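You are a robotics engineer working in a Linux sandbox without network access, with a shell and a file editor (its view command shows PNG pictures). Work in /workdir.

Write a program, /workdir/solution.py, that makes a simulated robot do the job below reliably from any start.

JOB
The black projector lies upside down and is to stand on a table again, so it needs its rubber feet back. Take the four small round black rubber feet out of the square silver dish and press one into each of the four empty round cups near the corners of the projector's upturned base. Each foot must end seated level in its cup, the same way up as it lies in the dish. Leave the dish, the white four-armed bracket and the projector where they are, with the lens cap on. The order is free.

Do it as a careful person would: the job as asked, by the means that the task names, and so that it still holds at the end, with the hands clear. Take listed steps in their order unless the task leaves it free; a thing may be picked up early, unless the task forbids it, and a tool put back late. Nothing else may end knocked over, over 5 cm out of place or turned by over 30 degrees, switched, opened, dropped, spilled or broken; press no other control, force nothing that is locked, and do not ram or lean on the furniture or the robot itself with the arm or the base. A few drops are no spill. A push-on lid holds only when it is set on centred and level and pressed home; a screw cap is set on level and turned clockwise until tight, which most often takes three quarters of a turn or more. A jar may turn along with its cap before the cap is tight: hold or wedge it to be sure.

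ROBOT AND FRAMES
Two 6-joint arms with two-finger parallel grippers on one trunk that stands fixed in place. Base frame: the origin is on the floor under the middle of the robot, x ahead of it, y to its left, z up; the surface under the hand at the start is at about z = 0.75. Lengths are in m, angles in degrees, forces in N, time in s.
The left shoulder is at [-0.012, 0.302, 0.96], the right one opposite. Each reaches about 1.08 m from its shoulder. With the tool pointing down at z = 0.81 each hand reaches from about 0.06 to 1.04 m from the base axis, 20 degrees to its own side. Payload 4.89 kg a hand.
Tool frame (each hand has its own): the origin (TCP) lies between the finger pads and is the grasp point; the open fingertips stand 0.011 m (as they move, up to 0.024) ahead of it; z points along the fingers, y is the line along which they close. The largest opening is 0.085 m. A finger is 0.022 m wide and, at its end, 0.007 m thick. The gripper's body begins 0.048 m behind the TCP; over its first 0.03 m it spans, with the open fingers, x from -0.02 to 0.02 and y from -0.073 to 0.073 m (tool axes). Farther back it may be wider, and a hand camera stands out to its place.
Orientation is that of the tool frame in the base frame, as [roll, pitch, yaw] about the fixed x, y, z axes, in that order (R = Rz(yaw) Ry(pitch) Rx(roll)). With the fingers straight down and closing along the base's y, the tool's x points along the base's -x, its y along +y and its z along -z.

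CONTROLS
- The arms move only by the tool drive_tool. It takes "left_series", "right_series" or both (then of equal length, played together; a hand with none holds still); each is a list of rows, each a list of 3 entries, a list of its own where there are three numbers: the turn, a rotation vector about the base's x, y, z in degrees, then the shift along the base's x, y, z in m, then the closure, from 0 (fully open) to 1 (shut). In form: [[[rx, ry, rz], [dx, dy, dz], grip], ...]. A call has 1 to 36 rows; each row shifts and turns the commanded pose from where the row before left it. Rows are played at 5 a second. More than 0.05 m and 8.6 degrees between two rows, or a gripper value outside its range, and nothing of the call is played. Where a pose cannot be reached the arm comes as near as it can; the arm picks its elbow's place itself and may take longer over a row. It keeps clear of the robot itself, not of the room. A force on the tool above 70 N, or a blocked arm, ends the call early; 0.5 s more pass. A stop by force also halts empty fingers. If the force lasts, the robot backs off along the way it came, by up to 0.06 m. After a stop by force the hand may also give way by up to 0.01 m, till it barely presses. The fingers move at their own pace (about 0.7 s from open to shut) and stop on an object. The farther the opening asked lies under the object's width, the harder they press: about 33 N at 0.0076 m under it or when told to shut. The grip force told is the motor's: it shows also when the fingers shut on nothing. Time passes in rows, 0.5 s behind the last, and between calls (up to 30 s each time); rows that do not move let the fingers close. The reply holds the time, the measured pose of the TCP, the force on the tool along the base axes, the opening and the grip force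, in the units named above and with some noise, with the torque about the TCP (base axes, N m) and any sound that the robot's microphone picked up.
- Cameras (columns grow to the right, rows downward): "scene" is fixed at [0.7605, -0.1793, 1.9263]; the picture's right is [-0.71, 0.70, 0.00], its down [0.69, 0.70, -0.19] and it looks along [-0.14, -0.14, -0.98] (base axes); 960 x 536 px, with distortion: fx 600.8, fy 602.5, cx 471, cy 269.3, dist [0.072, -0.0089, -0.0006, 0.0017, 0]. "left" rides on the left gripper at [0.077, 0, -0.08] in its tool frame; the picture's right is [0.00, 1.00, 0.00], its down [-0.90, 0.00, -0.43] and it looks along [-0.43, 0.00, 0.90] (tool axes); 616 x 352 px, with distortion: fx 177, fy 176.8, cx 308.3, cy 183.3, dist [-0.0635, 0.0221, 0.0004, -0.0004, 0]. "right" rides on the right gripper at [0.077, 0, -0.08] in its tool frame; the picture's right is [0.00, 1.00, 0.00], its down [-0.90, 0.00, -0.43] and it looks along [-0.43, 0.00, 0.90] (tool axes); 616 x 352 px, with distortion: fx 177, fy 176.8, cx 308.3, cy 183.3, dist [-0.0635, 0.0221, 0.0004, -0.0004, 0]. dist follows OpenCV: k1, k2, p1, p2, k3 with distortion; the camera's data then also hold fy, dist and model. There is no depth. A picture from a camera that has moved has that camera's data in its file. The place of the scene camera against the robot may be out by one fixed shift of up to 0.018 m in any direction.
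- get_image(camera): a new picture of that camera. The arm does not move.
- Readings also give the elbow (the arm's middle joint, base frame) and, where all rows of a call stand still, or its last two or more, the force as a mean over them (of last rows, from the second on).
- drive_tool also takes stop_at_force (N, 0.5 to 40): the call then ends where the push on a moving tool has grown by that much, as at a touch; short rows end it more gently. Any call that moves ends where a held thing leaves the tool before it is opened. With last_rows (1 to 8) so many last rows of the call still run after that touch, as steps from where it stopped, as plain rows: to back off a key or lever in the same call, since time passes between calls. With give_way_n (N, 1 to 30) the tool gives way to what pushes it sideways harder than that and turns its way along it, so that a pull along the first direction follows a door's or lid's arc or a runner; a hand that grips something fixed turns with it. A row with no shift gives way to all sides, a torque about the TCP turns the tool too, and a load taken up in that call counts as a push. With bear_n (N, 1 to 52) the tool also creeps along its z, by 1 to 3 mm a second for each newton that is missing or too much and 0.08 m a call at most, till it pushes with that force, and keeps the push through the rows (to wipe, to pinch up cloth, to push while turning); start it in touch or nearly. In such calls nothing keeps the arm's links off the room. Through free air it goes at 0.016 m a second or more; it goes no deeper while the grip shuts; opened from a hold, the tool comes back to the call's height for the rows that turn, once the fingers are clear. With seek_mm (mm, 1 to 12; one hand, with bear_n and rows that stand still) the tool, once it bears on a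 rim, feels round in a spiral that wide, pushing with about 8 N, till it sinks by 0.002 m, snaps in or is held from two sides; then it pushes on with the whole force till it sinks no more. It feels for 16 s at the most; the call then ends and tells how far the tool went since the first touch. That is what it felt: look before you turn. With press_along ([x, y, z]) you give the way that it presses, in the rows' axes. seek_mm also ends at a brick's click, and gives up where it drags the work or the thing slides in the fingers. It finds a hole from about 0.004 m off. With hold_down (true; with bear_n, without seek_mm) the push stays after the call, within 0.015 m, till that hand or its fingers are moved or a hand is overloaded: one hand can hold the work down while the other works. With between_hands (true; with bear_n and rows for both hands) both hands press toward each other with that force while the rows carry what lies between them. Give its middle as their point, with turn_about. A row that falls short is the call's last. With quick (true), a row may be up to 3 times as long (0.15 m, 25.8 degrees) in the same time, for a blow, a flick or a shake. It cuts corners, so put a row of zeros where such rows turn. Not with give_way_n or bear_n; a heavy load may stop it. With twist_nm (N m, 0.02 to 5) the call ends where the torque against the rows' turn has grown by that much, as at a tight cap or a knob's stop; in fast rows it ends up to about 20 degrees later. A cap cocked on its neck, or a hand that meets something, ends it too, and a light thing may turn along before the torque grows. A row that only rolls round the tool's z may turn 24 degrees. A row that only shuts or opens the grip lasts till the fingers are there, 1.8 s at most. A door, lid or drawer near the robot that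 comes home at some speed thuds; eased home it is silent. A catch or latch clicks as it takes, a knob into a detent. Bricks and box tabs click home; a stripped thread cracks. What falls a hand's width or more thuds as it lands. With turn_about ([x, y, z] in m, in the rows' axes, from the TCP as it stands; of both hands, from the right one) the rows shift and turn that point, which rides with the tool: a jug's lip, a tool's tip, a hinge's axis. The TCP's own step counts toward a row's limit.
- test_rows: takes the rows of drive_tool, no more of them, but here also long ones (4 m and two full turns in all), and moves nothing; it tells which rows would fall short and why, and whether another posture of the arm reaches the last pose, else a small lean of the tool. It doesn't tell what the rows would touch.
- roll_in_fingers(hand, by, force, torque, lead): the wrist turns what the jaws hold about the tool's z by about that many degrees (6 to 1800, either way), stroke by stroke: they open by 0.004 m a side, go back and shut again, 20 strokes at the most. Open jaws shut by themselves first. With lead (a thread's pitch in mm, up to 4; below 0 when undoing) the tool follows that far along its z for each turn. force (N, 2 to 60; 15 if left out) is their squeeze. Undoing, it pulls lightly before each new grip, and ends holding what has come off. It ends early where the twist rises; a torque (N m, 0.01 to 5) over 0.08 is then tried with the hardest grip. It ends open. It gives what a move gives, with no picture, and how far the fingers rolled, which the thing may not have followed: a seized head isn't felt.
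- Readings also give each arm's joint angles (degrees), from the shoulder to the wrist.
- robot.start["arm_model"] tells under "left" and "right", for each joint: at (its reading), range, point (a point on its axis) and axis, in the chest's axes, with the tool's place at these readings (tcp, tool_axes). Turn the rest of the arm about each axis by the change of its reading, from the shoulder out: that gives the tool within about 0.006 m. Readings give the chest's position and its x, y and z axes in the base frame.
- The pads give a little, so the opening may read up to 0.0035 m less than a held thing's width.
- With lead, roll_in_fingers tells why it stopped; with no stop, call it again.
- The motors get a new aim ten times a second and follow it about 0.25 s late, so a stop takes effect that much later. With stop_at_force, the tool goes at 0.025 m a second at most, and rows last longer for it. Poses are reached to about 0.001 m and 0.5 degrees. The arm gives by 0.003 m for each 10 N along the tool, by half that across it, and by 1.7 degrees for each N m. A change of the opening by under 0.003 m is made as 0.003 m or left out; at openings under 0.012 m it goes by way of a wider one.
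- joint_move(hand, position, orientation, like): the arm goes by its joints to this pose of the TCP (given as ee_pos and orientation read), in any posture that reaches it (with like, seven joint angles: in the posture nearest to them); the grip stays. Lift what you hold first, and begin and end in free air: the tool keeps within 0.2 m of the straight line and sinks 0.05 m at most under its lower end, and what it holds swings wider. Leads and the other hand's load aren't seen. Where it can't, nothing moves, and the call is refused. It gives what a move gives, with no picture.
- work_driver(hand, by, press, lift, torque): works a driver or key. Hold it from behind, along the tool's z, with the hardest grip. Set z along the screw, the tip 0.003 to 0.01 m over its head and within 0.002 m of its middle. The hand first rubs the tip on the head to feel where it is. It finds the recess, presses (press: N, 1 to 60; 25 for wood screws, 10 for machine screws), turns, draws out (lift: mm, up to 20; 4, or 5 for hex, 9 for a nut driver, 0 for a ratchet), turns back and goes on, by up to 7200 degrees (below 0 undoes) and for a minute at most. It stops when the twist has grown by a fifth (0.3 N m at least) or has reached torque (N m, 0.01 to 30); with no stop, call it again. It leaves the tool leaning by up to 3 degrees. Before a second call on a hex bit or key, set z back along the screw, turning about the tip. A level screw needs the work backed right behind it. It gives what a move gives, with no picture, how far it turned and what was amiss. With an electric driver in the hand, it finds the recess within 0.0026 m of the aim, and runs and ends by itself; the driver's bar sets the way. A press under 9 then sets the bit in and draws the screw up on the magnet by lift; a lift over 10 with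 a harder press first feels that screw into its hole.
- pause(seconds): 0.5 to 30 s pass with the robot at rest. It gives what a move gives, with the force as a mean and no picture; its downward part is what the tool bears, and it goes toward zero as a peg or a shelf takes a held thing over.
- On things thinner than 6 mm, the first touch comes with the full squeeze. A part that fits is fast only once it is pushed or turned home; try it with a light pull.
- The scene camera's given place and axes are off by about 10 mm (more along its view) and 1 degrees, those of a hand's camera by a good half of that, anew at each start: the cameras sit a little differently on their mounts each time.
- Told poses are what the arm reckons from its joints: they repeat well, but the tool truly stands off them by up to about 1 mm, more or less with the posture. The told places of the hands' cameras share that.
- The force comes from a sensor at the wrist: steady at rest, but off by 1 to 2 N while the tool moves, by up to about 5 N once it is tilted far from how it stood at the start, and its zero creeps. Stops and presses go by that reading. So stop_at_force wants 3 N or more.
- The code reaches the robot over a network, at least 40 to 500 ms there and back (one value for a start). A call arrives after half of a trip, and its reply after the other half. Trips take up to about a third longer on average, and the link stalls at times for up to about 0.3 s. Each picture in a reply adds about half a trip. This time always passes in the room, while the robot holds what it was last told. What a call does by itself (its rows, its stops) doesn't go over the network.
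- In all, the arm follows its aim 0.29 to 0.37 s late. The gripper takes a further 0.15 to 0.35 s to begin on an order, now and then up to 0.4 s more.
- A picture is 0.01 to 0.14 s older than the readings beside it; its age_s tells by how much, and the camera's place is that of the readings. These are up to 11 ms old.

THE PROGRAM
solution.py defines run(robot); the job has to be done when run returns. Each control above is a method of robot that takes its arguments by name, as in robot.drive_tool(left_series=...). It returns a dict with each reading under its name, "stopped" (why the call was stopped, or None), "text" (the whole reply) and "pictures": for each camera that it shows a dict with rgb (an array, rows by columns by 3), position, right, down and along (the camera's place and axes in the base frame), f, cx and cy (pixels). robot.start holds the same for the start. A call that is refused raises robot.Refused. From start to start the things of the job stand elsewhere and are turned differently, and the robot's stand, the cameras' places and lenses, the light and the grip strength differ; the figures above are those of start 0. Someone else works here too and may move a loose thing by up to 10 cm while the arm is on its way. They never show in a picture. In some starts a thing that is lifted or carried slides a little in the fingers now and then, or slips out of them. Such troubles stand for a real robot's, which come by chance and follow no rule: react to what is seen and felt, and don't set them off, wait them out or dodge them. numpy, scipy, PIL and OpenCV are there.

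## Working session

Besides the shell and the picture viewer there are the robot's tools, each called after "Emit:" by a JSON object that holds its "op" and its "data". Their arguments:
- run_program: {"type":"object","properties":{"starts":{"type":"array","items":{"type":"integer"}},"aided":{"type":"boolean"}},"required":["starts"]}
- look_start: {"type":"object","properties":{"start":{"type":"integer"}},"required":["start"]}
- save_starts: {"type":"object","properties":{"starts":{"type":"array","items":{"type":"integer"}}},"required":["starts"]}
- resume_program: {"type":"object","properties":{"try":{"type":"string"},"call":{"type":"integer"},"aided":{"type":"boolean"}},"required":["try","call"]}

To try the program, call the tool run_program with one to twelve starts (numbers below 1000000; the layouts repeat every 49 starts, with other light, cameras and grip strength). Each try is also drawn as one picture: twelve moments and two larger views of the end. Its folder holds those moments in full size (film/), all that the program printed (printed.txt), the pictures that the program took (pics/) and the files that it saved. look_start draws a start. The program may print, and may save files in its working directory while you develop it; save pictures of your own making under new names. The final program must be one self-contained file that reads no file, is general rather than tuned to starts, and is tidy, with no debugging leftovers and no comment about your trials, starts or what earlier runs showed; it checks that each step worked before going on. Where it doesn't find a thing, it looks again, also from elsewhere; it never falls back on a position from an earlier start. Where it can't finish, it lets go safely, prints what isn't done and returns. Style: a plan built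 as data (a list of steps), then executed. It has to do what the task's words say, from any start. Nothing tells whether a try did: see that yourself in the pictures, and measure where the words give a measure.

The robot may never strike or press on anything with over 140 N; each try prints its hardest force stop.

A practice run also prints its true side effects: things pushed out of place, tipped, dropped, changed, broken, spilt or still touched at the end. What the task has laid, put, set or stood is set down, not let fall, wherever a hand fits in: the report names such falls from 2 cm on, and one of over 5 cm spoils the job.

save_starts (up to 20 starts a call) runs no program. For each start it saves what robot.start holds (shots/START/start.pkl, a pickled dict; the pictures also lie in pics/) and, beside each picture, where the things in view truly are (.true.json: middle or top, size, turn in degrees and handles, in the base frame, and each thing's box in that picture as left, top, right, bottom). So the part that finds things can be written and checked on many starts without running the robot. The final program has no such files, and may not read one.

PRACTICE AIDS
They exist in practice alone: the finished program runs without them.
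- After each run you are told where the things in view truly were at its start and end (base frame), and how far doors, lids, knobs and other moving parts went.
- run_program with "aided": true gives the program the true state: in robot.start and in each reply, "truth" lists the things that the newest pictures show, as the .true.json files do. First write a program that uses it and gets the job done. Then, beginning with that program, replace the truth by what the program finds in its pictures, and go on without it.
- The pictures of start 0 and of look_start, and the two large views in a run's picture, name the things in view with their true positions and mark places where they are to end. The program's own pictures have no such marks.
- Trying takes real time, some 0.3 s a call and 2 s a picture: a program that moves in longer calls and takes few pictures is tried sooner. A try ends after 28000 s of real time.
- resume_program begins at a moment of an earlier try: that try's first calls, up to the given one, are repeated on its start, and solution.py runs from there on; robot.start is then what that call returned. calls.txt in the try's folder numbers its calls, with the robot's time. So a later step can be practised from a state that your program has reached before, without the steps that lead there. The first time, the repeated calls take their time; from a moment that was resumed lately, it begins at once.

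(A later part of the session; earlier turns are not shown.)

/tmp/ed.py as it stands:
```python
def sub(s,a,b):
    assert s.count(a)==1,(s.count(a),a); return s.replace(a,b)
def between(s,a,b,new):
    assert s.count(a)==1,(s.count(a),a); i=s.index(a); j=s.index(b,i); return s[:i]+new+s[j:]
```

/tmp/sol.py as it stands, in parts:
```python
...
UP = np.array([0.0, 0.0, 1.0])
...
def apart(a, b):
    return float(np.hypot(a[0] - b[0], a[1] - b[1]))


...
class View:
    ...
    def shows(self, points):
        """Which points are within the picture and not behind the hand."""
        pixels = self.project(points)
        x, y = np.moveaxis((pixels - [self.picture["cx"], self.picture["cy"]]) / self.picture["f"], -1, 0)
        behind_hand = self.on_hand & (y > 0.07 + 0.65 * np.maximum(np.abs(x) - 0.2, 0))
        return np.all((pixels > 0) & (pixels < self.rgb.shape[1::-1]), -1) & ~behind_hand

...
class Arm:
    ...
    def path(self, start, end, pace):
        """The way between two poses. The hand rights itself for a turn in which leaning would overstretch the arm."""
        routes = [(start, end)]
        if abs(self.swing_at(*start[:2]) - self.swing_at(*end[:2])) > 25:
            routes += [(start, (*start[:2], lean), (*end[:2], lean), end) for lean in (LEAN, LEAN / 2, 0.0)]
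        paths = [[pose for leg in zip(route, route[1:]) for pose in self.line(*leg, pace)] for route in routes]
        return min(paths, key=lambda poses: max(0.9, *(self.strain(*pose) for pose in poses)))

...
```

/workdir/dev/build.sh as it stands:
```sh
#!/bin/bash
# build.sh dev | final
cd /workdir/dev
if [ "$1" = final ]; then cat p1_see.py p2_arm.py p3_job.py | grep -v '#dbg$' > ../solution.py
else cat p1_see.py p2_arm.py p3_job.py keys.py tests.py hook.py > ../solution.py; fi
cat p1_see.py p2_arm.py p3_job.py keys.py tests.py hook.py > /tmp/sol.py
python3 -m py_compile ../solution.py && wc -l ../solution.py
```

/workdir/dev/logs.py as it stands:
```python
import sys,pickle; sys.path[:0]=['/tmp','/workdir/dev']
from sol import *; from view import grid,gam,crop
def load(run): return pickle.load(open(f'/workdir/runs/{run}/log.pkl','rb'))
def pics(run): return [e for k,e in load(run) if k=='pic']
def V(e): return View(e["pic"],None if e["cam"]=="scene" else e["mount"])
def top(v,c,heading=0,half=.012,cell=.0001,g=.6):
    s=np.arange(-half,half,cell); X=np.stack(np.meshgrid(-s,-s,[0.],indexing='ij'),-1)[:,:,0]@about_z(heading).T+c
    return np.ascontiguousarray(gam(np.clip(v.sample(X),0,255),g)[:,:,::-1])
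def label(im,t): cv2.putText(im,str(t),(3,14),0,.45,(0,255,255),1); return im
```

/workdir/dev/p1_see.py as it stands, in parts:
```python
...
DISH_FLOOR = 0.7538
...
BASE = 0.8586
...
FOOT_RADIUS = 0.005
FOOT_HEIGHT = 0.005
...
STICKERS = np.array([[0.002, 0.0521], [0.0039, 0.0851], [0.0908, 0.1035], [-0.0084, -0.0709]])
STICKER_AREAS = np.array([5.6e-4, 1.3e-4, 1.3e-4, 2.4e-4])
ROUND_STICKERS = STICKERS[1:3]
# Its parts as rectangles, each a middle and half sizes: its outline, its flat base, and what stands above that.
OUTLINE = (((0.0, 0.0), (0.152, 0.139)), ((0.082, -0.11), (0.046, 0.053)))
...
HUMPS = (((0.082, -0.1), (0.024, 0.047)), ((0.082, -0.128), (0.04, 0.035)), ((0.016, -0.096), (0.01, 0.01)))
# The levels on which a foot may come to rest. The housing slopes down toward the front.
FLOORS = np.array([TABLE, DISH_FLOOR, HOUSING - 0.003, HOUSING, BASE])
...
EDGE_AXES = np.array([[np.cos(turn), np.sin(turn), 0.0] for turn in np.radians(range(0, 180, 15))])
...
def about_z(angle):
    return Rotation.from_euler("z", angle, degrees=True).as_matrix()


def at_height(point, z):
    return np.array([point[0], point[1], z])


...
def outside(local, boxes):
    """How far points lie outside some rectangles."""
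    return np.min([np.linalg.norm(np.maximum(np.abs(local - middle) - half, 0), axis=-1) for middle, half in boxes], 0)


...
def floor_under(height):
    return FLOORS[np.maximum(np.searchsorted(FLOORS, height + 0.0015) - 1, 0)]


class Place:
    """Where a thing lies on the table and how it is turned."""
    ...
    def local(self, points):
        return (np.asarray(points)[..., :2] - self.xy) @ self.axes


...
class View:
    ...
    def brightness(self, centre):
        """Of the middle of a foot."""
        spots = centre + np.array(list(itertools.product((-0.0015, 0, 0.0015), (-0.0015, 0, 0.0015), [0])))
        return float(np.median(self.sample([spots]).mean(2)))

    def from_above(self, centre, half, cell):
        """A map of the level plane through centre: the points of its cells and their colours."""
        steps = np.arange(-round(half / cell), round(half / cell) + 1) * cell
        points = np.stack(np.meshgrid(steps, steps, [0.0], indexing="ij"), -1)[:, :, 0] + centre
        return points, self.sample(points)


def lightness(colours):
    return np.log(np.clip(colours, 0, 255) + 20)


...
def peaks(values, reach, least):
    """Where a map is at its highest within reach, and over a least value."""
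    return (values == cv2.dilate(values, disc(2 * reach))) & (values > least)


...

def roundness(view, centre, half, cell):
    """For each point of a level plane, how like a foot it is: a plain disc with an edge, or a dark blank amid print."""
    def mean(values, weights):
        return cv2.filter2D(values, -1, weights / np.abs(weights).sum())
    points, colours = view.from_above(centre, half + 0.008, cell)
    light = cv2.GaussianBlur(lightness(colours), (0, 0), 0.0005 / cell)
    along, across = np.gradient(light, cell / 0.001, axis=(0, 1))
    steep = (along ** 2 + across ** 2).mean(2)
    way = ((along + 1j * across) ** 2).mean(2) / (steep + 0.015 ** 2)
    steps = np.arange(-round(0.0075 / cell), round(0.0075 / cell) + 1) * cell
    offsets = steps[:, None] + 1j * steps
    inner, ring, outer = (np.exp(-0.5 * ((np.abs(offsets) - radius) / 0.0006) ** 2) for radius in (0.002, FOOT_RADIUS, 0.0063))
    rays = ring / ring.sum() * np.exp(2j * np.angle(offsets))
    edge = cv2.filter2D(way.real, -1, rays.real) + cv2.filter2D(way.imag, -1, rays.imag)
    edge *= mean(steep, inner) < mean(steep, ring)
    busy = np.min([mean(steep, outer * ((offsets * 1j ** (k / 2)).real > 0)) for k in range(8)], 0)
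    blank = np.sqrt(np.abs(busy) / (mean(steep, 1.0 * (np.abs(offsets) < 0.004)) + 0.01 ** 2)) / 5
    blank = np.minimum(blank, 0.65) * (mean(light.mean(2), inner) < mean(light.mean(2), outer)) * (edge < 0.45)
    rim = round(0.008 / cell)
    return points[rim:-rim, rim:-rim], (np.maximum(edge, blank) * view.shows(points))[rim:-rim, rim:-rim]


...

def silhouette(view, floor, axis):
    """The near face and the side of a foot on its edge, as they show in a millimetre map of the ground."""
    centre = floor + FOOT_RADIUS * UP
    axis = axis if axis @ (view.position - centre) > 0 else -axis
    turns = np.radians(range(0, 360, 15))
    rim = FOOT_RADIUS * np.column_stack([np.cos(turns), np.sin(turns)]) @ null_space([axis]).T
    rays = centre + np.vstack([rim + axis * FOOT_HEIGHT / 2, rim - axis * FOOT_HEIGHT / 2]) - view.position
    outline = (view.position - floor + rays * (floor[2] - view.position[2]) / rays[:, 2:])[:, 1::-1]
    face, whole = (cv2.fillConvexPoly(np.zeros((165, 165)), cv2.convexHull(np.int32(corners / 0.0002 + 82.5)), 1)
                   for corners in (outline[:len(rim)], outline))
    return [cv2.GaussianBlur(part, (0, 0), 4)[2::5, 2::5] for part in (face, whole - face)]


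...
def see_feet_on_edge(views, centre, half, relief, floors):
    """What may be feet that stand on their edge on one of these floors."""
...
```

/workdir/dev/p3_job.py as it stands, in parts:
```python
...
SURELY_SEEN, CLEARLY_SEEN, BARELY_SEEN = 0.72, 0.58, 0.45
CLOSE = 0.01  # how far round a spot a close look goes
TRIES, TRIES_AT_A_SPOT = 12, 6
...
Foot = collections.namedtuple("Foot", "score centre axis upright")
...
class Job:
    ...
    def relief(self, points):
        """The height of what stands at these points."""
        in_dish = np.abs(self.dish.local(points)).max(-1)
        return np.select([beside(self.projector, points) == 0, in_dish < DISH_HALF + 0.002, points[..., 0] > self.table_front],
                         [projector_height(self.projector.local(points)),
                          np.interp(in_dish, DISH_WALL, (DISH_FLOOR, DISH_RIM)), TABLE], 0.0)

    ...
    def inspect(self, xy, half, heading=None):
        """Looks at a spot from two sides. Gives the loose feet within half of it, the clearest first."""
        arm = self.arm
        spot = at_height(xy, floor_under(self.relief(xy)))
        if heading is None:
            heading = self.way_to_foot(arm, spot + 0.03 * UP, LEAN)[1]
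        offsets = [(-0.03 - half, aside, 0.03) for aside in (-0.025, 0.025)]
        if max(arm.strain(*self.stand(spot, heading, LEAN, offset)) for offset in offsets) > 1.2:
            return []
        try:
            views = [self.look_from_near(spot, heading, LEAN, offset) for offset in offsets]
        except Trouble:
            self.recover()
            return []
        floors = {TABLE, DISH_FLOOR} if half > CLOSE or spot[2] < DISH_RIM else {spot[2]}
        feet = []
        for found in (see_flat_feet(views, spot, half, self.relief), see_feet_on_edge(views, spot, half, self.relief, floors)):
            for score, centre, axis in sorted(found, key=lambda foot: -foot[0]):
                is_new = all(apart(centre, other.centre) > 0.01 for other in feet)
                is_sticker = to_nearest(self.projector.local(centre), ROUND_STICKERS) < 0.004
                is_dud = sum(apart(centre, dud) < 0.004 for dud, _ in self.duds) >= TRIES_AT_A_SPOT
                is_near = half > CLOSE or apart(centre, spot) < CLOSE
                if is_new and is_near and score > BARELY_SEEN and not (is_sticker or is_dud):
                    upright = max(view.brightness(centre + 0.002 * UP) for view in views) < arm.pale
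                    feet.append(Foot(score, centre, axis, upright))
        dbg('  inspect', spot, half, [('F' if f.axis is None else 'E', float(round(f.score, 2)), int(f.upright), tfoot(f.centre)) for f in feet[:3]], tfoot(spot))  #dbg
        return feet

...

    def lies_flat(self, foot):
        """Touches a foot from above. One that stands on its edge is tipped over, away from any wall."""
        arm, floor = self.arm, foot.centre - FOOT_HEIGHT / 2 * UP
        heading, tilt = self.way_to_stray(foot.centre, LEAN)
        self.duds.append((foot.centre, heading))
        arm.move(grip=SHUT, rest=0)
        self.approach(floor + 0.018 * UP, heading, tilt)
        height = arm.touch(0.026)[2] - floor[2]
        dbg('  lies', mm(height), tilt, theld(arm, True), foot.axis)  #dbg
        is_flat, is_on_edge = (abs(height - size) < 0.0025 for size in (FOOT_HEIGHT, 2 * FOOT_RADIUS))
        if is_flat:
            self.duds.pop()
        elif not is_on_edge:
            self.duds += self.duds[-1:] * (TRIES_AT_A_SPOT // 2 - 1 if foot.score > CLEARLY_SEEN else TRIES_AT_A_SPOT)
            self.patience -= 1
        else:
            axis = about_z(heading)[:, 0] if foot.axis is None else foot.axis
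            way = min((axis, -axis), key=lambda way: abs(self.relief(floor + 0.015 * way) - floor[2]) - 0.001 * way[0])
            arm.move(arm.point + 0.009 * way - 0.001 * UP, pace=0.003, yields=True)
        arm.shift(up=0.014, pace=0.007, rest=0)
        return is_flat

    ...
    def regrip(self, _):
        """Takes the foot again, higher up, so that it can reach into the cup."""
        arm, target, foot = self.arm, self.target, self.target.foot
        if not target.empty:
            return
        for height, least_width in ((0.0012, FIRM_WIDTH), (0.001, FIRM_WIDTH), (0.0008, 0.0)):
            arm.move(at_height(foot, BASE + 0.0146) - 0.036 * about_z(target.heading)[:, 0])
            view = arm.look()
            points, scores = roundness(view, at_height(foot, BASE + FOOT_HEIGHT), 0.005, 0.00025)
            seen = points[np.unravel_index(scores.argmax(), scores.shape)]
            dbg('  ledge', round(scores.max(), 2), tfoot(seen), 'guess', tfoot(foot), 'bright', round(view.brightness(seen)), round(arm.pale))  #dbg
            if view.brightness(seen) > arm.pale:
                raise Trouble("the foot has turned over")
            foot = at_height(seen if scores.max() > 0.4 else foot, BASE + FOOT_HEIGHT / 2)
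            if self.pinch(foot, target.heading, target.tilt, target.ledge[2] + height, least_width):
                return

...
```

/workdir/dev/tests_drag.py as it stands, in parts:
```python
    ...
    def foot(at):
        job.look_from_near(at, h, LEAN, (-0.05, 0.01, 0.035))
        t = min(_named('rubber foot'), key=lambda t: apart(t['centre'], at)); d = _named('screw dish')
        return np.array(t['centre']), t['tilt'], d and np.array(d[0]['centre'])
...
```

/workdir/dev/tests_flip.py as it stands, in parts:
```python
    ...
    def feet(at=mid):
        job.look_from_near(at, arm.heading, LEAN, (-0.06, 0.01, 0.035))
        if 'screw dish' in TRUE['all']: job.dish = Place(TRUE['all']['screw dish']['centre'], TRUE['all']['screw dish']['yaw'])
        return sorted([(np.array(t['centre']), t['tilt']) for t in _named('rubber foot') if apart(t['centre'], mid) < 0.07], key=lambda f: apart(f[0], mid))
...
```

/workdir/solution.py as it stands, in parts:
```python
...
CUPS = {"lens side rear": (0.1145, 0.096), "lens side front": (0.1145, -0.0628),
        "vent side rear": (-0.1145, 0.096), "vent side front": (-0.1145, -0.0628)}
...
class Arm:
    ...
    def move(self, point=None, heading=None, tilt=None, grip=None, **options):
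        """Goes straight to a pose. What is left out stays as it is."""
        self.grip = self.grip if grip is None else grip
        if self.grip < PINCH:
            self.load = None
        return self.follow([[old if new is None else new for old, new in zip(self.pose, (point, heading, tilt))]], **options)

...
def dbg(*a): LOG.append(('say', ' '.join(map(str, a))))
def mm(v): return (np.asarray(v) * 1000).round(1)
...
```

```bash
cd /workdir; cat > /tmp/t19.py <<'E'
import sys; sys.path[:0]=['/workdir/dev']
from logs import *
P=pics('036_start7'); c=np.array([.652,.443,.868]); last=None
for e in P:
    T=[(t['centre'],t['tilt']) for t in e['truth'] or [] if 'rubber foot' in t['name'] and apart(t['centre'],c)<.02]
    if T and T!=last: print(round(e['clock']),e['cam'],e['where'][1:3],T); last=T
Q=[e for e in P if e['cam']!='scene' and e['clock']>214 and V(e).shows(c) and np.linalg.norm(V(e).position-c)<.2]
Q=sorted(Q,key=lambda e:np.linalg.norm(V(e).position-c))[:3]
ims=[label(top(V(e),c+.002*UP,0,half=.016,cell=.0001),round(e['clock'])) for e in Q]
P=pics('036_start16'); Q=[e for e in P if 'inspect' in e['where'] and apart(e['point'],(.546,-.02))<.06 and e['point'][2]<.81]
print([(round(e['clock'])) for e in Q][:14])
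ims2=[label(top(V(e),np.array([.552,-.026,.756]),0,half=.032,cell=.0002,g=1),round(e['clock'])) for e in Q[:3]]
cv2.imwrite('/tmp/a.png',np.vstack([np.hstack(ims),np.hstack(ims2)]))
E
python3 /tmp/t19.py; grep -B9 -A14 -m1 "^STOP" runs/036_start16/dbg.txt | cut -c1-200; grep "^share\|^== measure" runs/036_start16/dbg.txt | head -7
```

```text
151 left ['look_over', 'find'] [([0.654, 0.443, 0.87], 44)]
164 left ['press', 'execute'] [([0.654, 0.443, 0.87], 42)]
219 left ['look_over', 'find'] [([0.651, 0.444, 0.868], 0)]
[597, 601, 603, 607, 608, 765, 770, 771, 775, 776, 914, 919, 920, 925]
== fetch vent side front 523.2
  dish score 0.56 ([-2.0, -2.0], 6.0)
dish ([-2.0, -2.0], 6.0) ([0.0, -0.2], 0.1)
  dish score 0.66 ([0.0, -2.0], 0.0)
foot 1 [-0.4, -0.2, 0.3] 5.0 1.0
grip floor -1.8 up -0.2 0.0099 22.3
moved 0.0
held [-0.1  0.   2. ] true ([-0.4, 0.2, 2.2], 0)
== carry vent side front 551.5
STOP stopped in row 10 (left hand): the held thing left the tool; the commanded pose is now the measured one [-0.8  7.  10.3] 0.0048
TROUBLE carry left arm: the foot slipped out of the fingers at [ 0.5959 -0.2521  0.8768] [([0.506, -0.377, 0.868], 0), ([0.736, -0.386, 0.868], 0)]
== measure vent side front 557.9
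projector ([-0.9, 0.2], 0.1)
  cup [-0.8, -0.3] vs guess [ 0.6 -1.5] 3.4 1.0
  cup [-0.8, -0.3] vs guess [ 0.5 -1.4] 3.3 1.0
  cup [-0.6, 0.1] vs guess [ 0.8 -1.1] 3.4 1.0
  level -0.1 local [-0.6  1.4]
== fetch vent side front 566.6
  dish score 0.58 ([0.0, 0.0], 0.0)
dish ([0.0, 0.0], 0.0) ([-0.2, -0.1], 0.1)
  inspect [ 0.5959 -0.2521  0.8586] 0.06 [('F', 0.5199999809265137, 1, [-90.1, 83.9, -6.9]), ('F', 0.47999998927116394, 0, [127.4, 6.9, -6.9]), ('F', 0.47999998927116394, 0, [117.4, 7.4, -6.9])] [83.9
  inspect [ 0.6459 -0.3021  0.8586] 0.01 [] [-90.1, 83.9, -9.4]
  inspect [ 0.6394 -0.2121  0.8586] 0.01 [('F', 0.4699999988079071, 0, [118.4, 6.9, -6.9]), ('F', 0.4699999988079071, 0, [128.4, 6.4, -6.9])] [127.4, 6.9, -9.4]
  inspect [ 0.58   -0.05    0.7538] 0.06 [('F', 0.47999998927116394, 0, [-2.0, -64.5, -2.7]), ('E', 0.54, 1, [0.0, -1.0, -2.7]), ('E', 0.46, 0, [28.0, 7.0, -2.7])] [34.0, -30.0, -5.2]
share l 0.05 cup 12/40; l 0.05 cup 12/40; r 0.24 cup 30/40; l 0.09 cup 12/40;
== measure vent side rear 80.2
== measure lens side rear 239.3
== measure lens side front 382.9
== measure vent side front 502.4
== measure vent side front 557.9
== measure vent side front 702.5
```

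View /tmp/a.png

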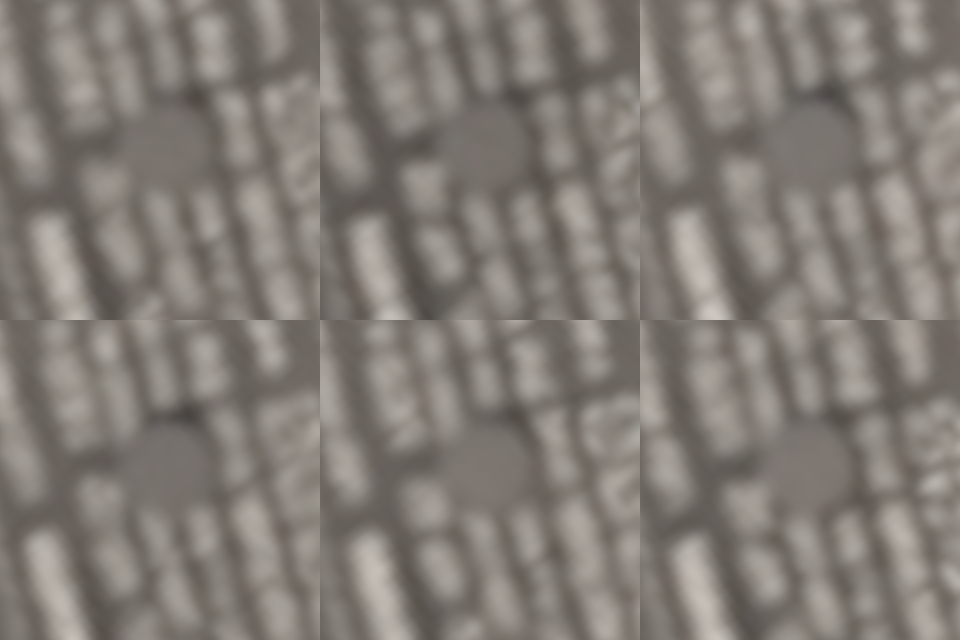

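```bash
cd /workdir; cat > /tmp/t20.py <<'E'
import sys; sys.path[:0]=['/workdir/dev']
from logs import *
last=None;lf=None
for k,e in load(sys.argv[1]):
    if k=='say':
        if e.startswith(('TROUBLE','  lies','  way','grip','STOP','moved','PEEL','dish ')) and last and clock>float(sys.argv[2]): print('   ',e[:110])
        continue
    clock=e['clock']
    d=[(t['centre'],t['yaw']) for t in e['truth'] or [] if t['name']=='screw dish']
    f=[(t['centre'],t['tilt']) for t in e['truth'] or [] if 'rubber foot' in t['name'] and t['centre'][2]<.8]
    if (d and d!=last) or (f and f!=lf):
        last=d or last; lf=f or lf
        if clock>float(sys.argv[2]): print(round(clock),last,lf)
E
python3 /tmp/t20.py 036_start16 1080 | cut -c1-150 | tail -52
```

```text
      way 2.22 280 -340 40.0
    STOP None [ 21.3 166.    0.2] 0.0
    TROUBLE fetch left arm: it fell short of its aim at [ 0.548  -0.1468  0.8952] [([0.506, -0.377, 0.868], 0), ([
    dish ([-2.0, -2.0], 0.0) ([-0.0, -0.1], 0.1)
      way 1.54 30 -72 40.0
      lies 10.0 40.0 None [0.7071 0.7071 0.    ]
1433 [([0.58, -0.05, 0.756], -90.0)] [([0.551, -0.016, 0.757], 0)]
      way 1.25 100 -142 40.0
      lies 5.9 40.0 None None
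      way 1.25 100 -142 40.0
    grip floor -1.4 up 2.5 0.0035 26.3
    TROUBLE fetch the fingers missed the foot at [ 0.5502 -0.0137  0.7591] []
1648 [([0.599, -0.033, 0.756], -55.0)] [([0.551, -0.016, 0.757], 0)]
    dish ([1.0, -1.0], 36.0) ([-0.1, 0.0], 0.1)
1660 [([0.599, -0.033, 0.756], -55.0)] [([0.554, -0.023, 0.757], 0)]
      way 3.36 60 -114 40.0
      lies 3.2 40.0 ([15.5, -0.9, 6.2], 0) None
      way 3.36 60 -114 40.0
    TROUBLE fetch the fingers met something beside the foot at [ 0.5191 -0.2054  0.8662] [([0.506, -0.377, 0.868],
    dish ([1.0, -1.0], 36.0) ([-0.0, -0.1], 0.1)
      way 1.88 110 -152 40.0
      lies 4.9 40.0 None None
      way 1.88 110 -152 40.0
    TROUBLE fetch the fingers met something beside the foot at [ 0.5548 -0.0216  0.7617] [([0.554, -0.023, 0.757],
    dish ([1.0, -1.0], 36.0) ([0.0, -0.2], 0.0)
      way 1.41 12 -54 40.0
      lies 4.9 40.0 None None
      way 1.41 12 -54 40.0
    TROUBLE fetch the fingers met something beside the foot at [ 0.5547 -0.021   0.7619] [([0.554, -0.023, 0.757],
```

```bash
cd /workdir/dev; cat > /tmp/e.py <<'E'
from ed import *
s=open('/workdir/dev/p1_see.py').read()
s=sub(s,'ROUND_STICKERS = STICKERS[1:3]\n','')
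s=sub(s,'# The levels on which','''PRINT = (((-0.001, 0.024), (0.032, 0.02)),)
WHITE_PATCHES = tuple(zip(STICKERS, ((0.022, 0.004), (0.004, 0.004), (0.004, 0.004), (0.008, 0.005))))
# The levels on which''')
s=between(s,'def roundness(','def silhouette(','''def foot_likeness(view, centre, half, cell):
    """The points of a level plane, how well a foot's outline fits round each, and how much it is a dark blank amid print."""
    def mean(values, weights):
        return cv2.filter2D(values, -1, weights / weights.sum())
    points, colours = view.from_above(centre, half + 0.008, cell)
    light = cv2.GaussianBlur(lightness(colours), (0, 0), 0.0005 / cell)
    along, across = np.gradient(light, cell / 0.001, axis=(0, 1))
    steep = (along ** 2 + across ** 2).mean(2)
    way = ((along + 1j * across) ** 2).mean(2) / (steep + 0.015 ** 2)
    steps = np.arange(-round(0.0075 / cell), round(0.0075 / cell) + 1) * cell
    offsets = steps[:, None] + 1j * steps
    inner, ring, outer = (np.exp(-0.5 * ((np.abs(offsets) - radius) / 0.0006) ** 2)
                          for radius in (0.002, FOOT_RADIUS, 0.0063))
    rays = ring / ring.sum() * np.exp(2j * np.angle(offsets))
    outline = cv2.filter2D(way.real, -1, rays.real) + cv2.filter2D(way.imag, -1, rays.imag)
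    outline *= (mean(steep, inner) < mean(steep, ring)) & view.shows(points)
    busy = np.min([mean(steep, outer * ((offsets * 1j ** (k / 2)).real > 0)) for k in range(8)], 0)
    blank = np.sqrt(np.abs(busy) / (mean(steep, 1.0 * (np.abs(offsets) < 0.004)) + 0.01 ** 2)) / 5
    blank = np.tanh(blank) * (mean(light.mean(2), inner) < mean(light.mean(2), outer)) * view.shows(points)
    rim = round(0.008 / cell)
    return [values[rim:-rim, rim:-rim] for values in (points, outline, blank)]


def see_flat_feet(views, centre, half, relief, projector, cell=0.0005):
    """Discs of a foot's size on which two views agree: the score and the centre of each."""
    ground = relief(views[0].from_above(centre, half, cell)[0])
    levels = floor_under(ground)
    for floor in np.unique(levels):
        scores = []
        for view in views:
            points, outline, blank = foot_likeness(view, at_height(centre, floor + 0.004), half, cell)
            scores.append(np.maximum(outline, blank * (outside(projector.local(points), PRINT) == 0)))
        score = (np.sum(scores, 0) + np.min(scores, 0)) / 3 * ((levels == floor) & (np.abs(ground - floor) < 0.006))
        best = peaks(score, 0.004 / cell, 0.3)
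        for value, point, z in zip(score[best], points[best], ground[best]):
            yield value, at_height(point, z + FOOT_HEIGHT / 2), None


''')
open('/workdir/dev/p1_see.py','w').write(s)

s=open('/workdir/dev/p3_job.py').read()
s=sub(s,'points, scores = roundness(view,','points, scores, _ = foot_likeness(view,')
s=between(s,'        for found in (see_flat_feet(','        dbg(\'  inspect\'','''        for found in (see_flat_feet(views, spot, half, self.relief, self.projector),
                      see_feet_on_edge(views, spot, half, self.relief, floors)):
            for score, centre, axis in sorted(found, key=lambda foot: -foot[0]):
                is_dark = max(view.brightness(centre + 0.002 * UP) for view in views) < arm.pale
                is_new = all(apart(centre, other.centre) > 0.01 for other in feet)
                is_near = half > CLOSE or apart(centre, spot) < CLOSE
                is_sticker = outside(self.projector.local(centre), WHITE_PATCHES) == 0 and not is_dark
                is_dud = sum(apart(centre, dud) < 0.004 for dud, _ in self.duds) >= TRIES_AT_A_SPOT
                if is_dark and self.relief(centre) == DISH_FLOOR:
                    score += DARK_IN_DISH
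                if is_new and is_near and score > BARELY_SEEN and not (is_sticker or is_dud):
                    feet.append(Foot(score, centre, axis, is_dark))
''')
s=sub(s,'CLOSE = 0.01 ','DARK_IN_DISH = 0.15  # how much surer a dark find is on the bright floor of the dish\nCLOSE = 0.01 ')
s=sub(s,'''            axis = about_z(heading)[:, 0] if foot.axis is None else foot.axis
            way = min((axis, -axis), key=lambda way: abs(self.relief(floor + 0.015 * way) - floor[2]) - 0.001 * way[0])
            arm.move(arm.point + 0.009 * way - 0.001 * UP, pace=0.003, yields=True)
''','''            way = self.way_to_tip(floor, about_z(heading)[:, 0] if foot.axis is None else foot.axis)
            dbg('  tip', way)  #dbg
            arm.move(arm.point + 0.009 * way - 0.001 * UP, pace=0.003, yields=True)
''')
s=sub(s,'''    def lies_flat(self, foot):
        """Touches a foot from above. One that stands on its edge is tipped over, away from any wall."""
''','''    def way_to_tip(self, floor, axis):
        """The way to push a foot that stands on its edge: toward open ground, and there along its axis."""
        def cost(way):
            round_it = floor + 0.008 * way + 0.016 * np.vstack([EDGE_AXES, -EDGE_AXES])
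            return np.mean(np.minimum(np.abs(self.relief(round_it) - floor[2]), 0.01)) - 0.0004 * abs(way @ axis) - 0.0001 * way[0]
        return min((*EDGE_AXES, *-EDGE_AXES), key=cost)

    def lies_flat(self, foot):
        """Touches a foot from above. One that stands on its edge is tipped over, or rolled away from a wall."""
''')
open('/workdir/dev/p3_job.py','w').write(s)
E
PYTHONPATH=/tmp python3 /tmp/e.py; ./build.sh dev; cat > /tmp/t21.py <<'E'
import sys,glob,time; sys.path[:0]=['/workdir/dev']
from logs import *
class J(Job):
    def __init__(s,S):
        s.projector=Place(S['pr']['centre'],S['pr']['yaw']); s.dish=Place(S['dish']['centre'],S['dish']['yaw']); s.table_front=s.dish.xy[0]-.065
P=pics('035_start4'); tr={t['name']:t for e in P[:6] for t in e['truth'] or []}; j=J(dict(pr=tr['projector'],dish=tr['screw dish']))
c=j.projector.point((.001,.024),BASE); P=[e for e in P if 'inspect' in e['where']]
Q=[(a,b) for a,b in zip(P[::2],P[1::2]) if apart(a['point'],c)<.12 and a['point'][2]>.87]
for a,b in Q[:6]: print([(round(float(s),2),mm(j.projector.local(p)).round().tolist()) for s,p,_ in see_flat_feet([V(a),V(b)],c,.05,j.relief,j.projector) if s>.42])
for loc,ax in (((-.034,.030),(-.7,-.7)),((-.034,0),(0,1)),((-.034,0),(1,0)),((0,0),(0,1)),((.02,.02),(0,1))):
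    print(loc,ax,j.way_to_tip(np.append(j.dish.xy+loc,DISH_FLOOR),np.append(ax,0)))
E
python3 /tmp/t21.py; ./build.sh final; python3 -m pyflakes ../solution.py 2>&1 | head; grep -c dbg ../solution.py; awk 'length>120' ../solution.py | wc -l
```

```text
1565 ../solution.py
[(0.54, [18.0, 54.0]), (0.55, [-24.0, 22.0]), (0.5, [-16.0, 54.0])]
[(0.63, [0.0, 25.0]), (0.46, [-24.0, 20.0])]
[(0.42, [25.0, 0.0]), (0.44, [27.0, 9.0]), (0.54, [19.0, 54.0]), (0.51, [-0.0, 25.0]), (0.5, [-23.0, 21.0])]
[(0.68, [0.0, 25.0]), (0.46, [-23.0, 21.0])]
[(0.54, [19.0, 53.0]), (0.5, [-23.0, 21.0]), (0.45, [-16.0, 54.0])]
[(0.52, [18.0, 54.0]), (0.49, [0.0, 25.0]), (0.45, [-23.0, 21.0])]
(-0.034, 0.03) (-0.7, -0.7) [-0. -1. -0.]
(-0.034, 0) (0, 1) [ 0.9659 -0.2588 -0.    ]
(-0.034, 0) (1, 0) [1. 0. 0.]
(0, 0) (0, 1) [0.2588 0.9659 0.    ]
(0.02, 0.02) (0, 1) [-0. -1. -0.]
1415 ../solution.py
python3.13: No module named pyflakes
0
14
```

```bash
cd /workdir/dev; cat > /tmp/e.py <<'E'
from ed import *
s=open('/workdir/dev/p1_see.py').read()
s=sub(s,'scores.append(np.maximum(outline, blank * (outside(projector.local(points), PRINT) == 0)))','scores.append(np.where(outside(projector.local(points), PRINT) > 0, outline, np.maximum(outline - 0.1, blank)))')
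open('/workdir/dev/p1_see.py','w').write(s)
s=open('/workdir/dev/p3_job.py').read()
s=between(s,'            round_it = floor + 0.008 * way','    def lies_flat(','''            round_it = floor + 0.012 * way + np.multiply.outer((0.005, 0.01, 0.015), ways)
            return np.mean(np.abs(self.relief(round_it) - floor[2]) > 0.002) - 0.06 * abs(way @ axis) - 0.005 * way[0]
        ways = np.vstack([EDGE_AXES, -EDGE_AXES])
        return min(ways, key=cost)

''')
open('/workdir/dev/p3_job.py','w').write(s)
E
PYTHONPATH=/tmp python3 /tmp/e.py; ./build.sh dev; python3 /tmp/t21.py | tail -5; ./build.sh final
```

```text
1566 ../solution.py
(-0.034, 0.03) (-0.7, -0.7) [ 0.866 -0.5   -0.   ]
(-0.034, 0) (0, 1) [0.866 0.5   0.   ]
(-0.034, 0) (1, 0) [1. 0. 0.]
(0, 0) (0, 1) [0. 1. 0.]
(0.02, 0.02) (0, 1) [-0. -1. -0.]
1416 ../solution.py
```

Emit:
{"op": "run_program", "data": {"starts": [51,52,54,58,62,63]}}

```text
start 51: the program ran to its end; ended at 609 s after 449 calls; force stops 0; side effects: none; picture: runs/037_start51/film.png
truly, at the start (base frame, m): lens side rear foot cup top [0.999, -0.106, 0.865], turned -80.0 degrees; lens side front foot cup top [0.843, -0.134, 0.865], turned -80.0 degrees; vent side rear foot cup top [0.96, 0.119, 0.865], turned -80.0 degrees; vent side front foot cup top [0.804, 0.092, 0.865], turned -80.0 degrees; screw dish middle [0.53, -0.05, 0.756], turned -90.0 degrees; projector middle [0.885, -0.01, 0.81], turned -80.0 degrees; lens cap middle [0.746, -0.117, 0.822], turned -80.0 degrees; ceiling bracket middle [1.156, -0.29, 0.775], turned -90.0 degrees; focus ring middle [0.755, -0.116, 0.822], turned to 20.0 degrees (shut 0.0, open 120.0); dust filter middle [0.89, 0.135, 0.817], turned -80.0 degrees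; tilt foot middle [0.793, -0.042, 0.857], turned -80.0 degrees
truly, at the end (base frame, m): rubber foot middle [0.999, -0.107, 0.868], turned 138.0 degrees; lens side rear foot cup top [0.999, -0.107, 0.865], turned -80.0 degrees; rubber foot middle [0.843, -0.134, 0.868], turned 140.0 degrees; lens side front foot cup top [0.843, -0.134, 0.865], turned -80.0 degrees; vent side rear foot cup top [0.96, 0.119, 0.865], turned -80.0 degrees; vent side front foot cup top [0.804, 0.092, 0.865], turned -80.0 degrees; screw dish middle [0.53, -0.05, 0.756], turned -90.0 degrees; projector middle [0.885, -0.01, 0.81], turned -80.0 degrees; lens cap middle [0.746, -0.117, 0.822], turned -80.0 degrees; ceiling bracket middle [1.156, -0.29, 0.775], turned -90.0 degrees
truly, parts that move: focus ring turns from 0 (shut) to 120 (open) degrees: 20 at the start, 20 to 20 on the way, 20 at the end; inner pliers handle turns from 0 (shut) to 172 (open) degrees: -0 at the start, -0 to -0 on the way, -0 at the end; outer pliers handle turns from 0 (shut) to 172 (open) degrees: -0 at the start, -0 to -0 on the way, -0 at the end; first bracket arm slides from -46 (shut) to 24 (open) mm: -0 at the start, -0 to -0 on the way, -0 at the end; first arm pivot turns from -60 (shut) to 40 (open) degrees: -0 at the start, -0 to -0 on the way, -0 at the end; second bracket arm slides from -48 (shut) to 22 (open) mm: 0 at the start, 0 to 0 on the way, 0 at the end; second arm pivot turns from -60 (shut) to 40 (open) degrees: -0 at the start, -0 to -0 on the way, -0 at the end; console power button slides from 0 (shut) to 2 (open) mm: -0 at the start, -0 to -0 on the way, -0 at the end
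All four feet are seated.

start 52: the program ran to its end; ended at 610 s after 457 calls; force stops 0; side effects: none; picture: runs/037_start52/film.png
truly, at the start (base frame, m): rubber foot middle [0.598, -0.018, 0.756], turned -90.0 degrees; lens side rear foot cup top [0.934, -0.148, 0.865], turned -81.0 degrees; rubber foot middle [0.562, -0.018, 0.756], turned -90.0 degrees; lens side front foot cup top [0.777, -0.173, 0.865], turned -81.0 degrees; rubber foot middle [0.598, 0.018, 0.756], turned -90.0 degrees; vent side rear foot cup top [0.899, 0.078, 0.865], turned -81.0 degrees; rubber foot middle [0.562, 0.018, 0.756], turned -90.0 degrees; vent side front foot cup top [0.742, 0.054, 0.865], turned -81.0 degrees; screw dish middle [0.58, 0.0, 0.756], turned -90.0 degrees; projector middle [0.821, -0.05, 0.81], turned -81.0 degrees; lens cap middle [0.68, -0.154, 0.822], turned -81.0 degrees; ceiling bracket middle [1.206, -0.24, 0.775], turned -90.0 degrees; focus ring middle [0.69, -0.153, 0.822], turned to 20.0 degrees (shut 0.0, open 120.0); tilt foot middle [0.729, -0.08, 0.857], turned -81.0 degrees; dust filter middle [0.829, 0.095, 0.817], turned -81.0 degrees
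truly, at the end (base frame, m): rubber foot middle [0.933, -0.148, 0.868], turned -103.0 degrees; lens side rear foot cup top [0.934, -0.148, 0.865], turned -81.0 degrees; rubber foot middle [0.776, -0.173, 0.868], turned -137.0 degrees; lens side front foot cup top [0.777, -0.173, 0.865], turned -81.0 degrees; rubber foot middle [0.899, 0.078, 0.868], turned -120.0 degrees; vent side rear foot cup top [0.899, 0.078, 0.865], turned -81.0 degrees; rubber foot middle [0.742, 0.054, 0.868], turned -97.0 degrees; vent side front foot cup top [0.742, 0.054, 0.865], turned -81.0 degrees; screw dish middle [0.58, 0.0, 0.756], turned -90.0 degrees; projector middle [0.821, -0.05, 0.81], turned -81.0 degrees; lens cap middle [0.68, -0.154, 0.822], turned -81.0 degrees; ceiling bracket middle [1.206, -0.24, 0.775], turned -90.0 degrees
truly, parts that move: focus ring turns from 0 (shut) to 120 (open) degrees: 20 at the start, 20 to 20 on the way, 20 at the end; projector source button slides from 0 (shut) to 2 (open) mm: -0 at the start, -0 to -0 on the way, -0 at the end; projector power button slides from 0 (shut) to 2 (open) mm: -0 at the start, -0 to -0 on the way, -0 at the end; inner pliers handle turns from 0 (shut) to 172 (open) degrees: -0 at the start, -0 to -0 on the way, -0 at the end
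All four feet are seated.

start 54: the program ran to its end; ended at 553 s after 409 calls; force stops 0; side effects: none; picture: runs/037_start54/film.png
truly, at the start (base frame, m): lens side rear foot cup top [0.981, 0.064, 0.865], turned -82.0 degrees; lens side front foot cup top [0.824, 0.041, 0.865], turned -82.0 degrees; vent side rear foot cup top [0.948, 0.29, 0.865], turned -82.0 degrees; vent side front foot cup top [0.791, 0.267, 0.865], turned -82.0 degrees; screw dish middle [0.53, 0.0, 0.756], turned -90.0 degrees; projector middle [0.87, 0.163, 0.81], turned -82.0 degrees; lens cap middle [0.728, 0.06, 0.822], turned -82.0 degrees; ceiling bracket middle [1.156, -0.24, 0.775], turned -90.0 degrees; focus ring middle [0.737, 0.061, 0.822], turned to 20.0 degrees (shut 0.0, open 120.0); tilt foot middle [0.777, 0.133, 0.857], turned -82.0 degrees
truly, at the end (base frame, m): rubber foot middle [0.981, 0.063, 0.868], turned 39.0 degrees; lens side rear foot cup top [0.981, 0.064, 0.865], turned -82.0 degrees; rubber foot middle [0.824, 0.04, 0.868], turned 9.0 degrees; lens side front foot cup top [0.824, 0.041, 0.865], turned -82.0 degrees; rubber foot middle [0.948, 0.289, 0.868], turned 54.0 degrees; vent side rear foot cup top [0.948, 0.29, 0.865], turned -82.0 degrees; rubber foot middle [0.791, 0.267, 0.868], turned 26.0 degrees; vent side front foot cup top [0.791, 0.267, 0.865], turned -82.0 degrees; screw dish middle [0.53, 0.0, 0.756], turned -90.0 degrees; projector middle [0.87, 0.163, 0.81], turned -82.0 degrees; lens cap middle [0.728, 0.06, 0.822], turned -82.0 degrees; ceiling bracket middle [1.156, -0.24, 0.775], turned -90.0 degrees
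truly, parts that move: focus ring turns from 0 (shut) to 120 (open) degrees: 20 at the start, 20 to 20 on the way, 20 at the end; console power button slides from 0 (shut) to 2 (open) mm: -0 at the start, -0 to -0 on the way, -0 at the end; second bracket arm slides from -48 (shut) to 22 (open) mm: 0 at the start, 0 to 0 on the way, 0 at the end; second arm pivot turns from -60 (shut) to 40 (open) degrees: -0 at the start, -0 to -0 on the way, -0 at the end; first bracket arm slides from -46 (shut) to 24 (open) mm: -0 at the start, -0 to -0 on the way, -0 at the end; inner pliers handle turns from 0 (shut) to 172 (open) degrees: -0 at the start, -0 to -0 on the way, -0 at the end; outer pliers handle turns from 0 (shut) to 172 (open) degrees: -0 at the start, -0 to -0 on the way, -0 at the end
All four feet are seated.

start 58: the program ran to its end; ended at 743 s after 550 calls; force stops 0; side effects: none; picture: runs/037_start58/film.png
truly, at the start (base frame, m): lens side rear foot cup top [0.648, 0.415, 0.865], turned 55.0 degrees; lens side front foot cup top [0.779, 0.324, 0.865], turned 55.0 degrees; vent side rear foot cup top [0.518, 0.227, 0.865], turned 55.0 degrees; vent side front foot cup top [0.648, 0.137, 0.865], turned 55.0 degrees; screw dish middle [0.58, -0.05, 0.756], turned -90.0 degrees; projector middle [0.662, 0.266, 0.81], turned 55.0 degrees; lens cap middle [0.836, 0.244, 0.822], turned 55.0 degrees; ceiling bracket middle [1.206, -0.29, 0.775], turned -90.0 degrees; dust filter middle [0.557, 0.166, 0.817], turned 55.0 degrees; tilt foot middle [0.75, 0.224, 0.857], turned 55.0 degrees
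truly, at the end (base frame, m): lens side rear foot cup top [0.648, 0.415, 0.865], turned 55.0 degrees; rubber foot middle [0.778, 0.325, 0.868], turned 29.0 degrees; lens side front foot cup top [0.779, 0.324, 0.865], turned 55.0 degrees; vent side rear foot cup top [0.518, 0.227, 0.865], turned 55.0 degrees; rubber foot middle [0.648, 0.137, 0.868], turned 121.0 degrees; vent side front foot cup top [0.648, 0.137, 0.865], turned 55.0 degrees; screw dish middle [0.578, -0.047, 0.756], turned -90.0 degrees; projector middle [0.662, 0.266, 0.81], turned 55.0 degrees; lens cap middle [0.836, 0.244, 0.822], turned 55.0 degrees; ceiling bracket middle [1.206, -0.29, 0.775], turned -90.0 degrees
truly, parts that move: focus ring turns from 0 (shut) to 120 (open) degrees: 20 at the start, 20 to 20 on the way, 20 at the end; console power button slides from 0 (shut) to 2 (open) mm: -0 at the start, -0 to -0 on the way, -0 at the end; projector power button slides from 0 (shut) to 2 (open) mm: -0 at the start, -0 to -0 on the way, -0 at the end; projector source button slides from 0 (shut) to 2 (open) mm: -0 at the start, -0 to -0 on the way, -0 at the end
regrip (lens side front): left arm: the foot slipped out of the fingers.
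All four feet are seated.

start 62: the program ran to its end; ended at 710 s after 549 calls; force stops 0; side effects: none; picture: runs/037_start62/film.png
truly, at the start (base frame, m): rubber foot middle [0.598, -0.068, 0.756], turned -90.0 degrees; lens side rear foot cup top [0.97, 0.135, 0.865], turned -17.0 degrees; rubber foot middle [0.562, -0.068, 0.756], turned -90.0 degrees; lens side front foot cup top [0.924, -0.017, 0.865], turned -17.0 degrees; rubber foot middle [0.598, -0.032, 0.756], turned -90.0 degrees; vent side rear foot cup top [0.752, 0.202, 0.865], turned -17.0 degrees; rubber foot middle [0.562, -0.032, 0.756], turned -90.0 degrees; vent side front foot cup top [0.705, 0.051, 0.865], turned -17.0 degrees; screw dish middle [0.58, -0.05, 0.756], turned -90.0 degrees; projector middle [0.833, 0.077, 0.81], turned -17.0 degrees; lens cap middle [0.865, -0.096, 0.822], turned -17.0 degrees; ceiling bracket middle [1.206, -0.29, 0.775], turned -90.0 degrees; dust filter middle [0.706, 0.147, 0.817], turned -17.0 degrees; tilt foot middle [0.82, -0.02, 0.857], turned -17.0 degrees; focus ring middle [0.868, -0.087, 0.822], turned to 20.0 degrees (shut 0.0, open 120.0)
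truly, at the end (base frame, m): rubber foot middle [0.971, 0.135, 0.868], turned -53.0 degrees; lens side rear foot cup top [0.971, 0.135, 0.865], turned -17.0 degrees; rubber foot middle [0.924, -0.017, 0.868], turned -55.0 degrees; lens side front foot cup top [0.924, -0.017, 0.865], turned -17.0 degrees; rubber foot middle [0.752, 0.202, 0.868], turned 149.0 degrees; vent side rear foot cup top [0.752, 0.202, 0.865], turned -17.0 degrees; rubber foot middle [0.706, 0.051, 0.868], turned -85.0 degrees; vent side front foot cup top [0.705, 0.051, 0.865], turned -17.0 degrees; screw dish middle [0.58, -0.05, 0.756], turned -90.0 degrees; projector middle [0.833, 0.077, 0.81], turned -17.0 degrees; lens cap middle [0.865, -0.096, 0.822], turned -17.0 degrees; ceiling bracket middle [1.206, -0.29, 0.775], turned -90.0 degrees
truly, parts that move: focus ring turns from 0 (shut) to 120 (open) degrees: 20 at the start, 20 to 20 on the way, 20 at the end; console power button slides from 0 (shut) to 2 (open) mm: -0 at the start, -0 to -0 on the way, -0 at the end
carry (vent side front): left arm: the foot slipped out of the fingers.
All four feet are seated.

start 63: the program ran to its end; ended at 629 s after 432 calls; force stops 0; side effects: none; picture: runs/037_start63/film.png
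truly, at the start (base frame, m): lens side rear foot cup top [0.771, 0.369, 0.865], turned 3.0 degrees; lens side front foot cup top [0.779, 0.211, 0.865], turned 3.0 degrees; vent side rear foot cup top [0.542, 0.358, 0.865], turned 3.0 degrees; vent side front foot cup top [0.55, 0.2, 0.865], turned 3.0 degrees; screw dish middle [0.63, -0.05, 0.756], turned -90.0 degrees; projector middle [0.661, 0.268, 0.81], turned 3.0 degrees; lens cap middle [0.75, 0.116, 0.822], turned 3.0 degrees; ceiling bracket middle [1.256, -0.29, 0.775], turned -90.0 degrees; dust filter middle [0.518, 0.29, 0.817], turned 3.0 degrees; tilt foot middle [0.682, 0.173, 0.857], turned 3.0 degrees; focus ring middle [0.75, 0.126, 0.822], turned to 20.0 degrees (shut 0.0, open 120.0)
truly, at the end (base frame, m): lens side rear foot cup top [0.771, 0.369, 0.865], turned 3.0 degrees; rubber foot middle [0.779, 0.211, 0.868], turned 14.0 degrees; lens side front foot cup top [0.779, 0.211, 0.865], turned 3.0 degrees; vent side rear foot cup top [0.543, 0.358, 0.865], turned 3.0 degrees; rubber foot middle [0.55, 0.2, 0.868], turned -71.0 degrees; vent side front foot cup top [0.55, 0.2, 0.865], turned 3.0 degrees; screw dish middle [0.63, -0.05, 0.756], turned -90.0 degrees; projector middle [0.661, 0.268, 0.81], turned 3.0 degrees; lens cap middle [0.751, 0.117, 0.822], turned 3.0 degrees; ceiling bracket middle [1.256, -0.29, 0.775], turned -90.0 degrees
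truly, parts that move: focus ring turns from 0 (shut) to 120 (open) degrees: 20 at the start, 20 to 20 on the way, 20 at the end; console power button slides from 0 (shut) to 2 (open) mm: -0 at the start, -0 to -0 on the way, -0 at the end; projector source button slides from 0 (shut) to 2 (open) mm: -0 at the start, -0 to -0 on the way, -0 at the end; projector power button slides from 0 (shut) to 2 (open) mm: -0 at the start, -0 to -0 on the way, -0 at the end
All four feet are seated.
```

```bash
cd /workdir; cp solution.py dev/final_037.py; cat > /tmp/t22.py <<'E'
import sys; sys.path[:0]=['/workdir/dev']
from logs import *
for st in (0,4,7,12,32):
    P=pics(f'036_start{st}'); pr=[t for e in P[:8] for t in e['truth'] or [] if t['name']=='projector'][0]; pl=Place(pr['centre'],pr['yaw'])
    cups=[pl.point(c,.868) for c in CUPS.values()]; first={}
    R=[]
    for e in P:
        if e['cam']=='scene': continue
        v=V(e)
        for k,c in enumerate(cups):
            hit=any('rubber foot' in t['name'] and np.linalg.norm(np.array(t['centre'])-c)<.003 for t in e['truth'] or [])
            if hit: first.setdefault(k,e['clock'])
            if k in first and v.shows(c): R.append((np.linalg.norm(v.position-c),hit,e['cam']))
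    for cam in ('left','right'):
        D=np.array([r[:2] for r in R if r[2]==cam])
        if len(D): print(st,cam,[(lo,int(D[m,1].sum()),int(m.sum())) for lo in (.1,.15,.2,.25,.3,.35) for m in [(D[:,0]>=lo)&(D[:,0]<lo+.05)]])
E
python3 /tmp/t22.py; ls runs/037_start58 runs/037_start58/film | tr '\n' ' '
```

```text
0 right [(0.1, 0, 0), (0.15, 10, 10), (0.2, 6, 6), (0.25, 2, 2), (0.3, 3, 3), (0.35, 0, 0)]
4 right [(0.1, 0, 0), (0.15, 5, 5), (0.2, 1, 1), (0.25, 5, 5), (0.3, 2, 2), (0.35, 0, 0)]
7 left [(0.1, 2, 2), (0.15, 5, 5), (0.2, 14, 14), (0.25, 2, 2), (0.3, 0, 0), (0.35, 0, 0)]
12 left [(0.1, 0, 0), (0.15, 2, 2), (0.2, 13, 13), (0.25, 14, 14), (0.3, 11, 11), (0.35, 3, 3)]
32 left [(0.1, 0, 0), (0.15, 5, 5), (0.2, 10, 10), (0.25, 20, 20), (0.3, 9, 9), (0.35, 3, 3)]
runs/037_start58: calls.txt film film.png pics printed.txt solution.py  runs/037_start58/film: 00_0s.png 01_31s.png 02_56s.png 03_93s.png 04_131s.png 05_181s.png 06_229s.png 07_319s.png 08_441s.png 09_575s.png 10_639s.png 11_743s.png 
```

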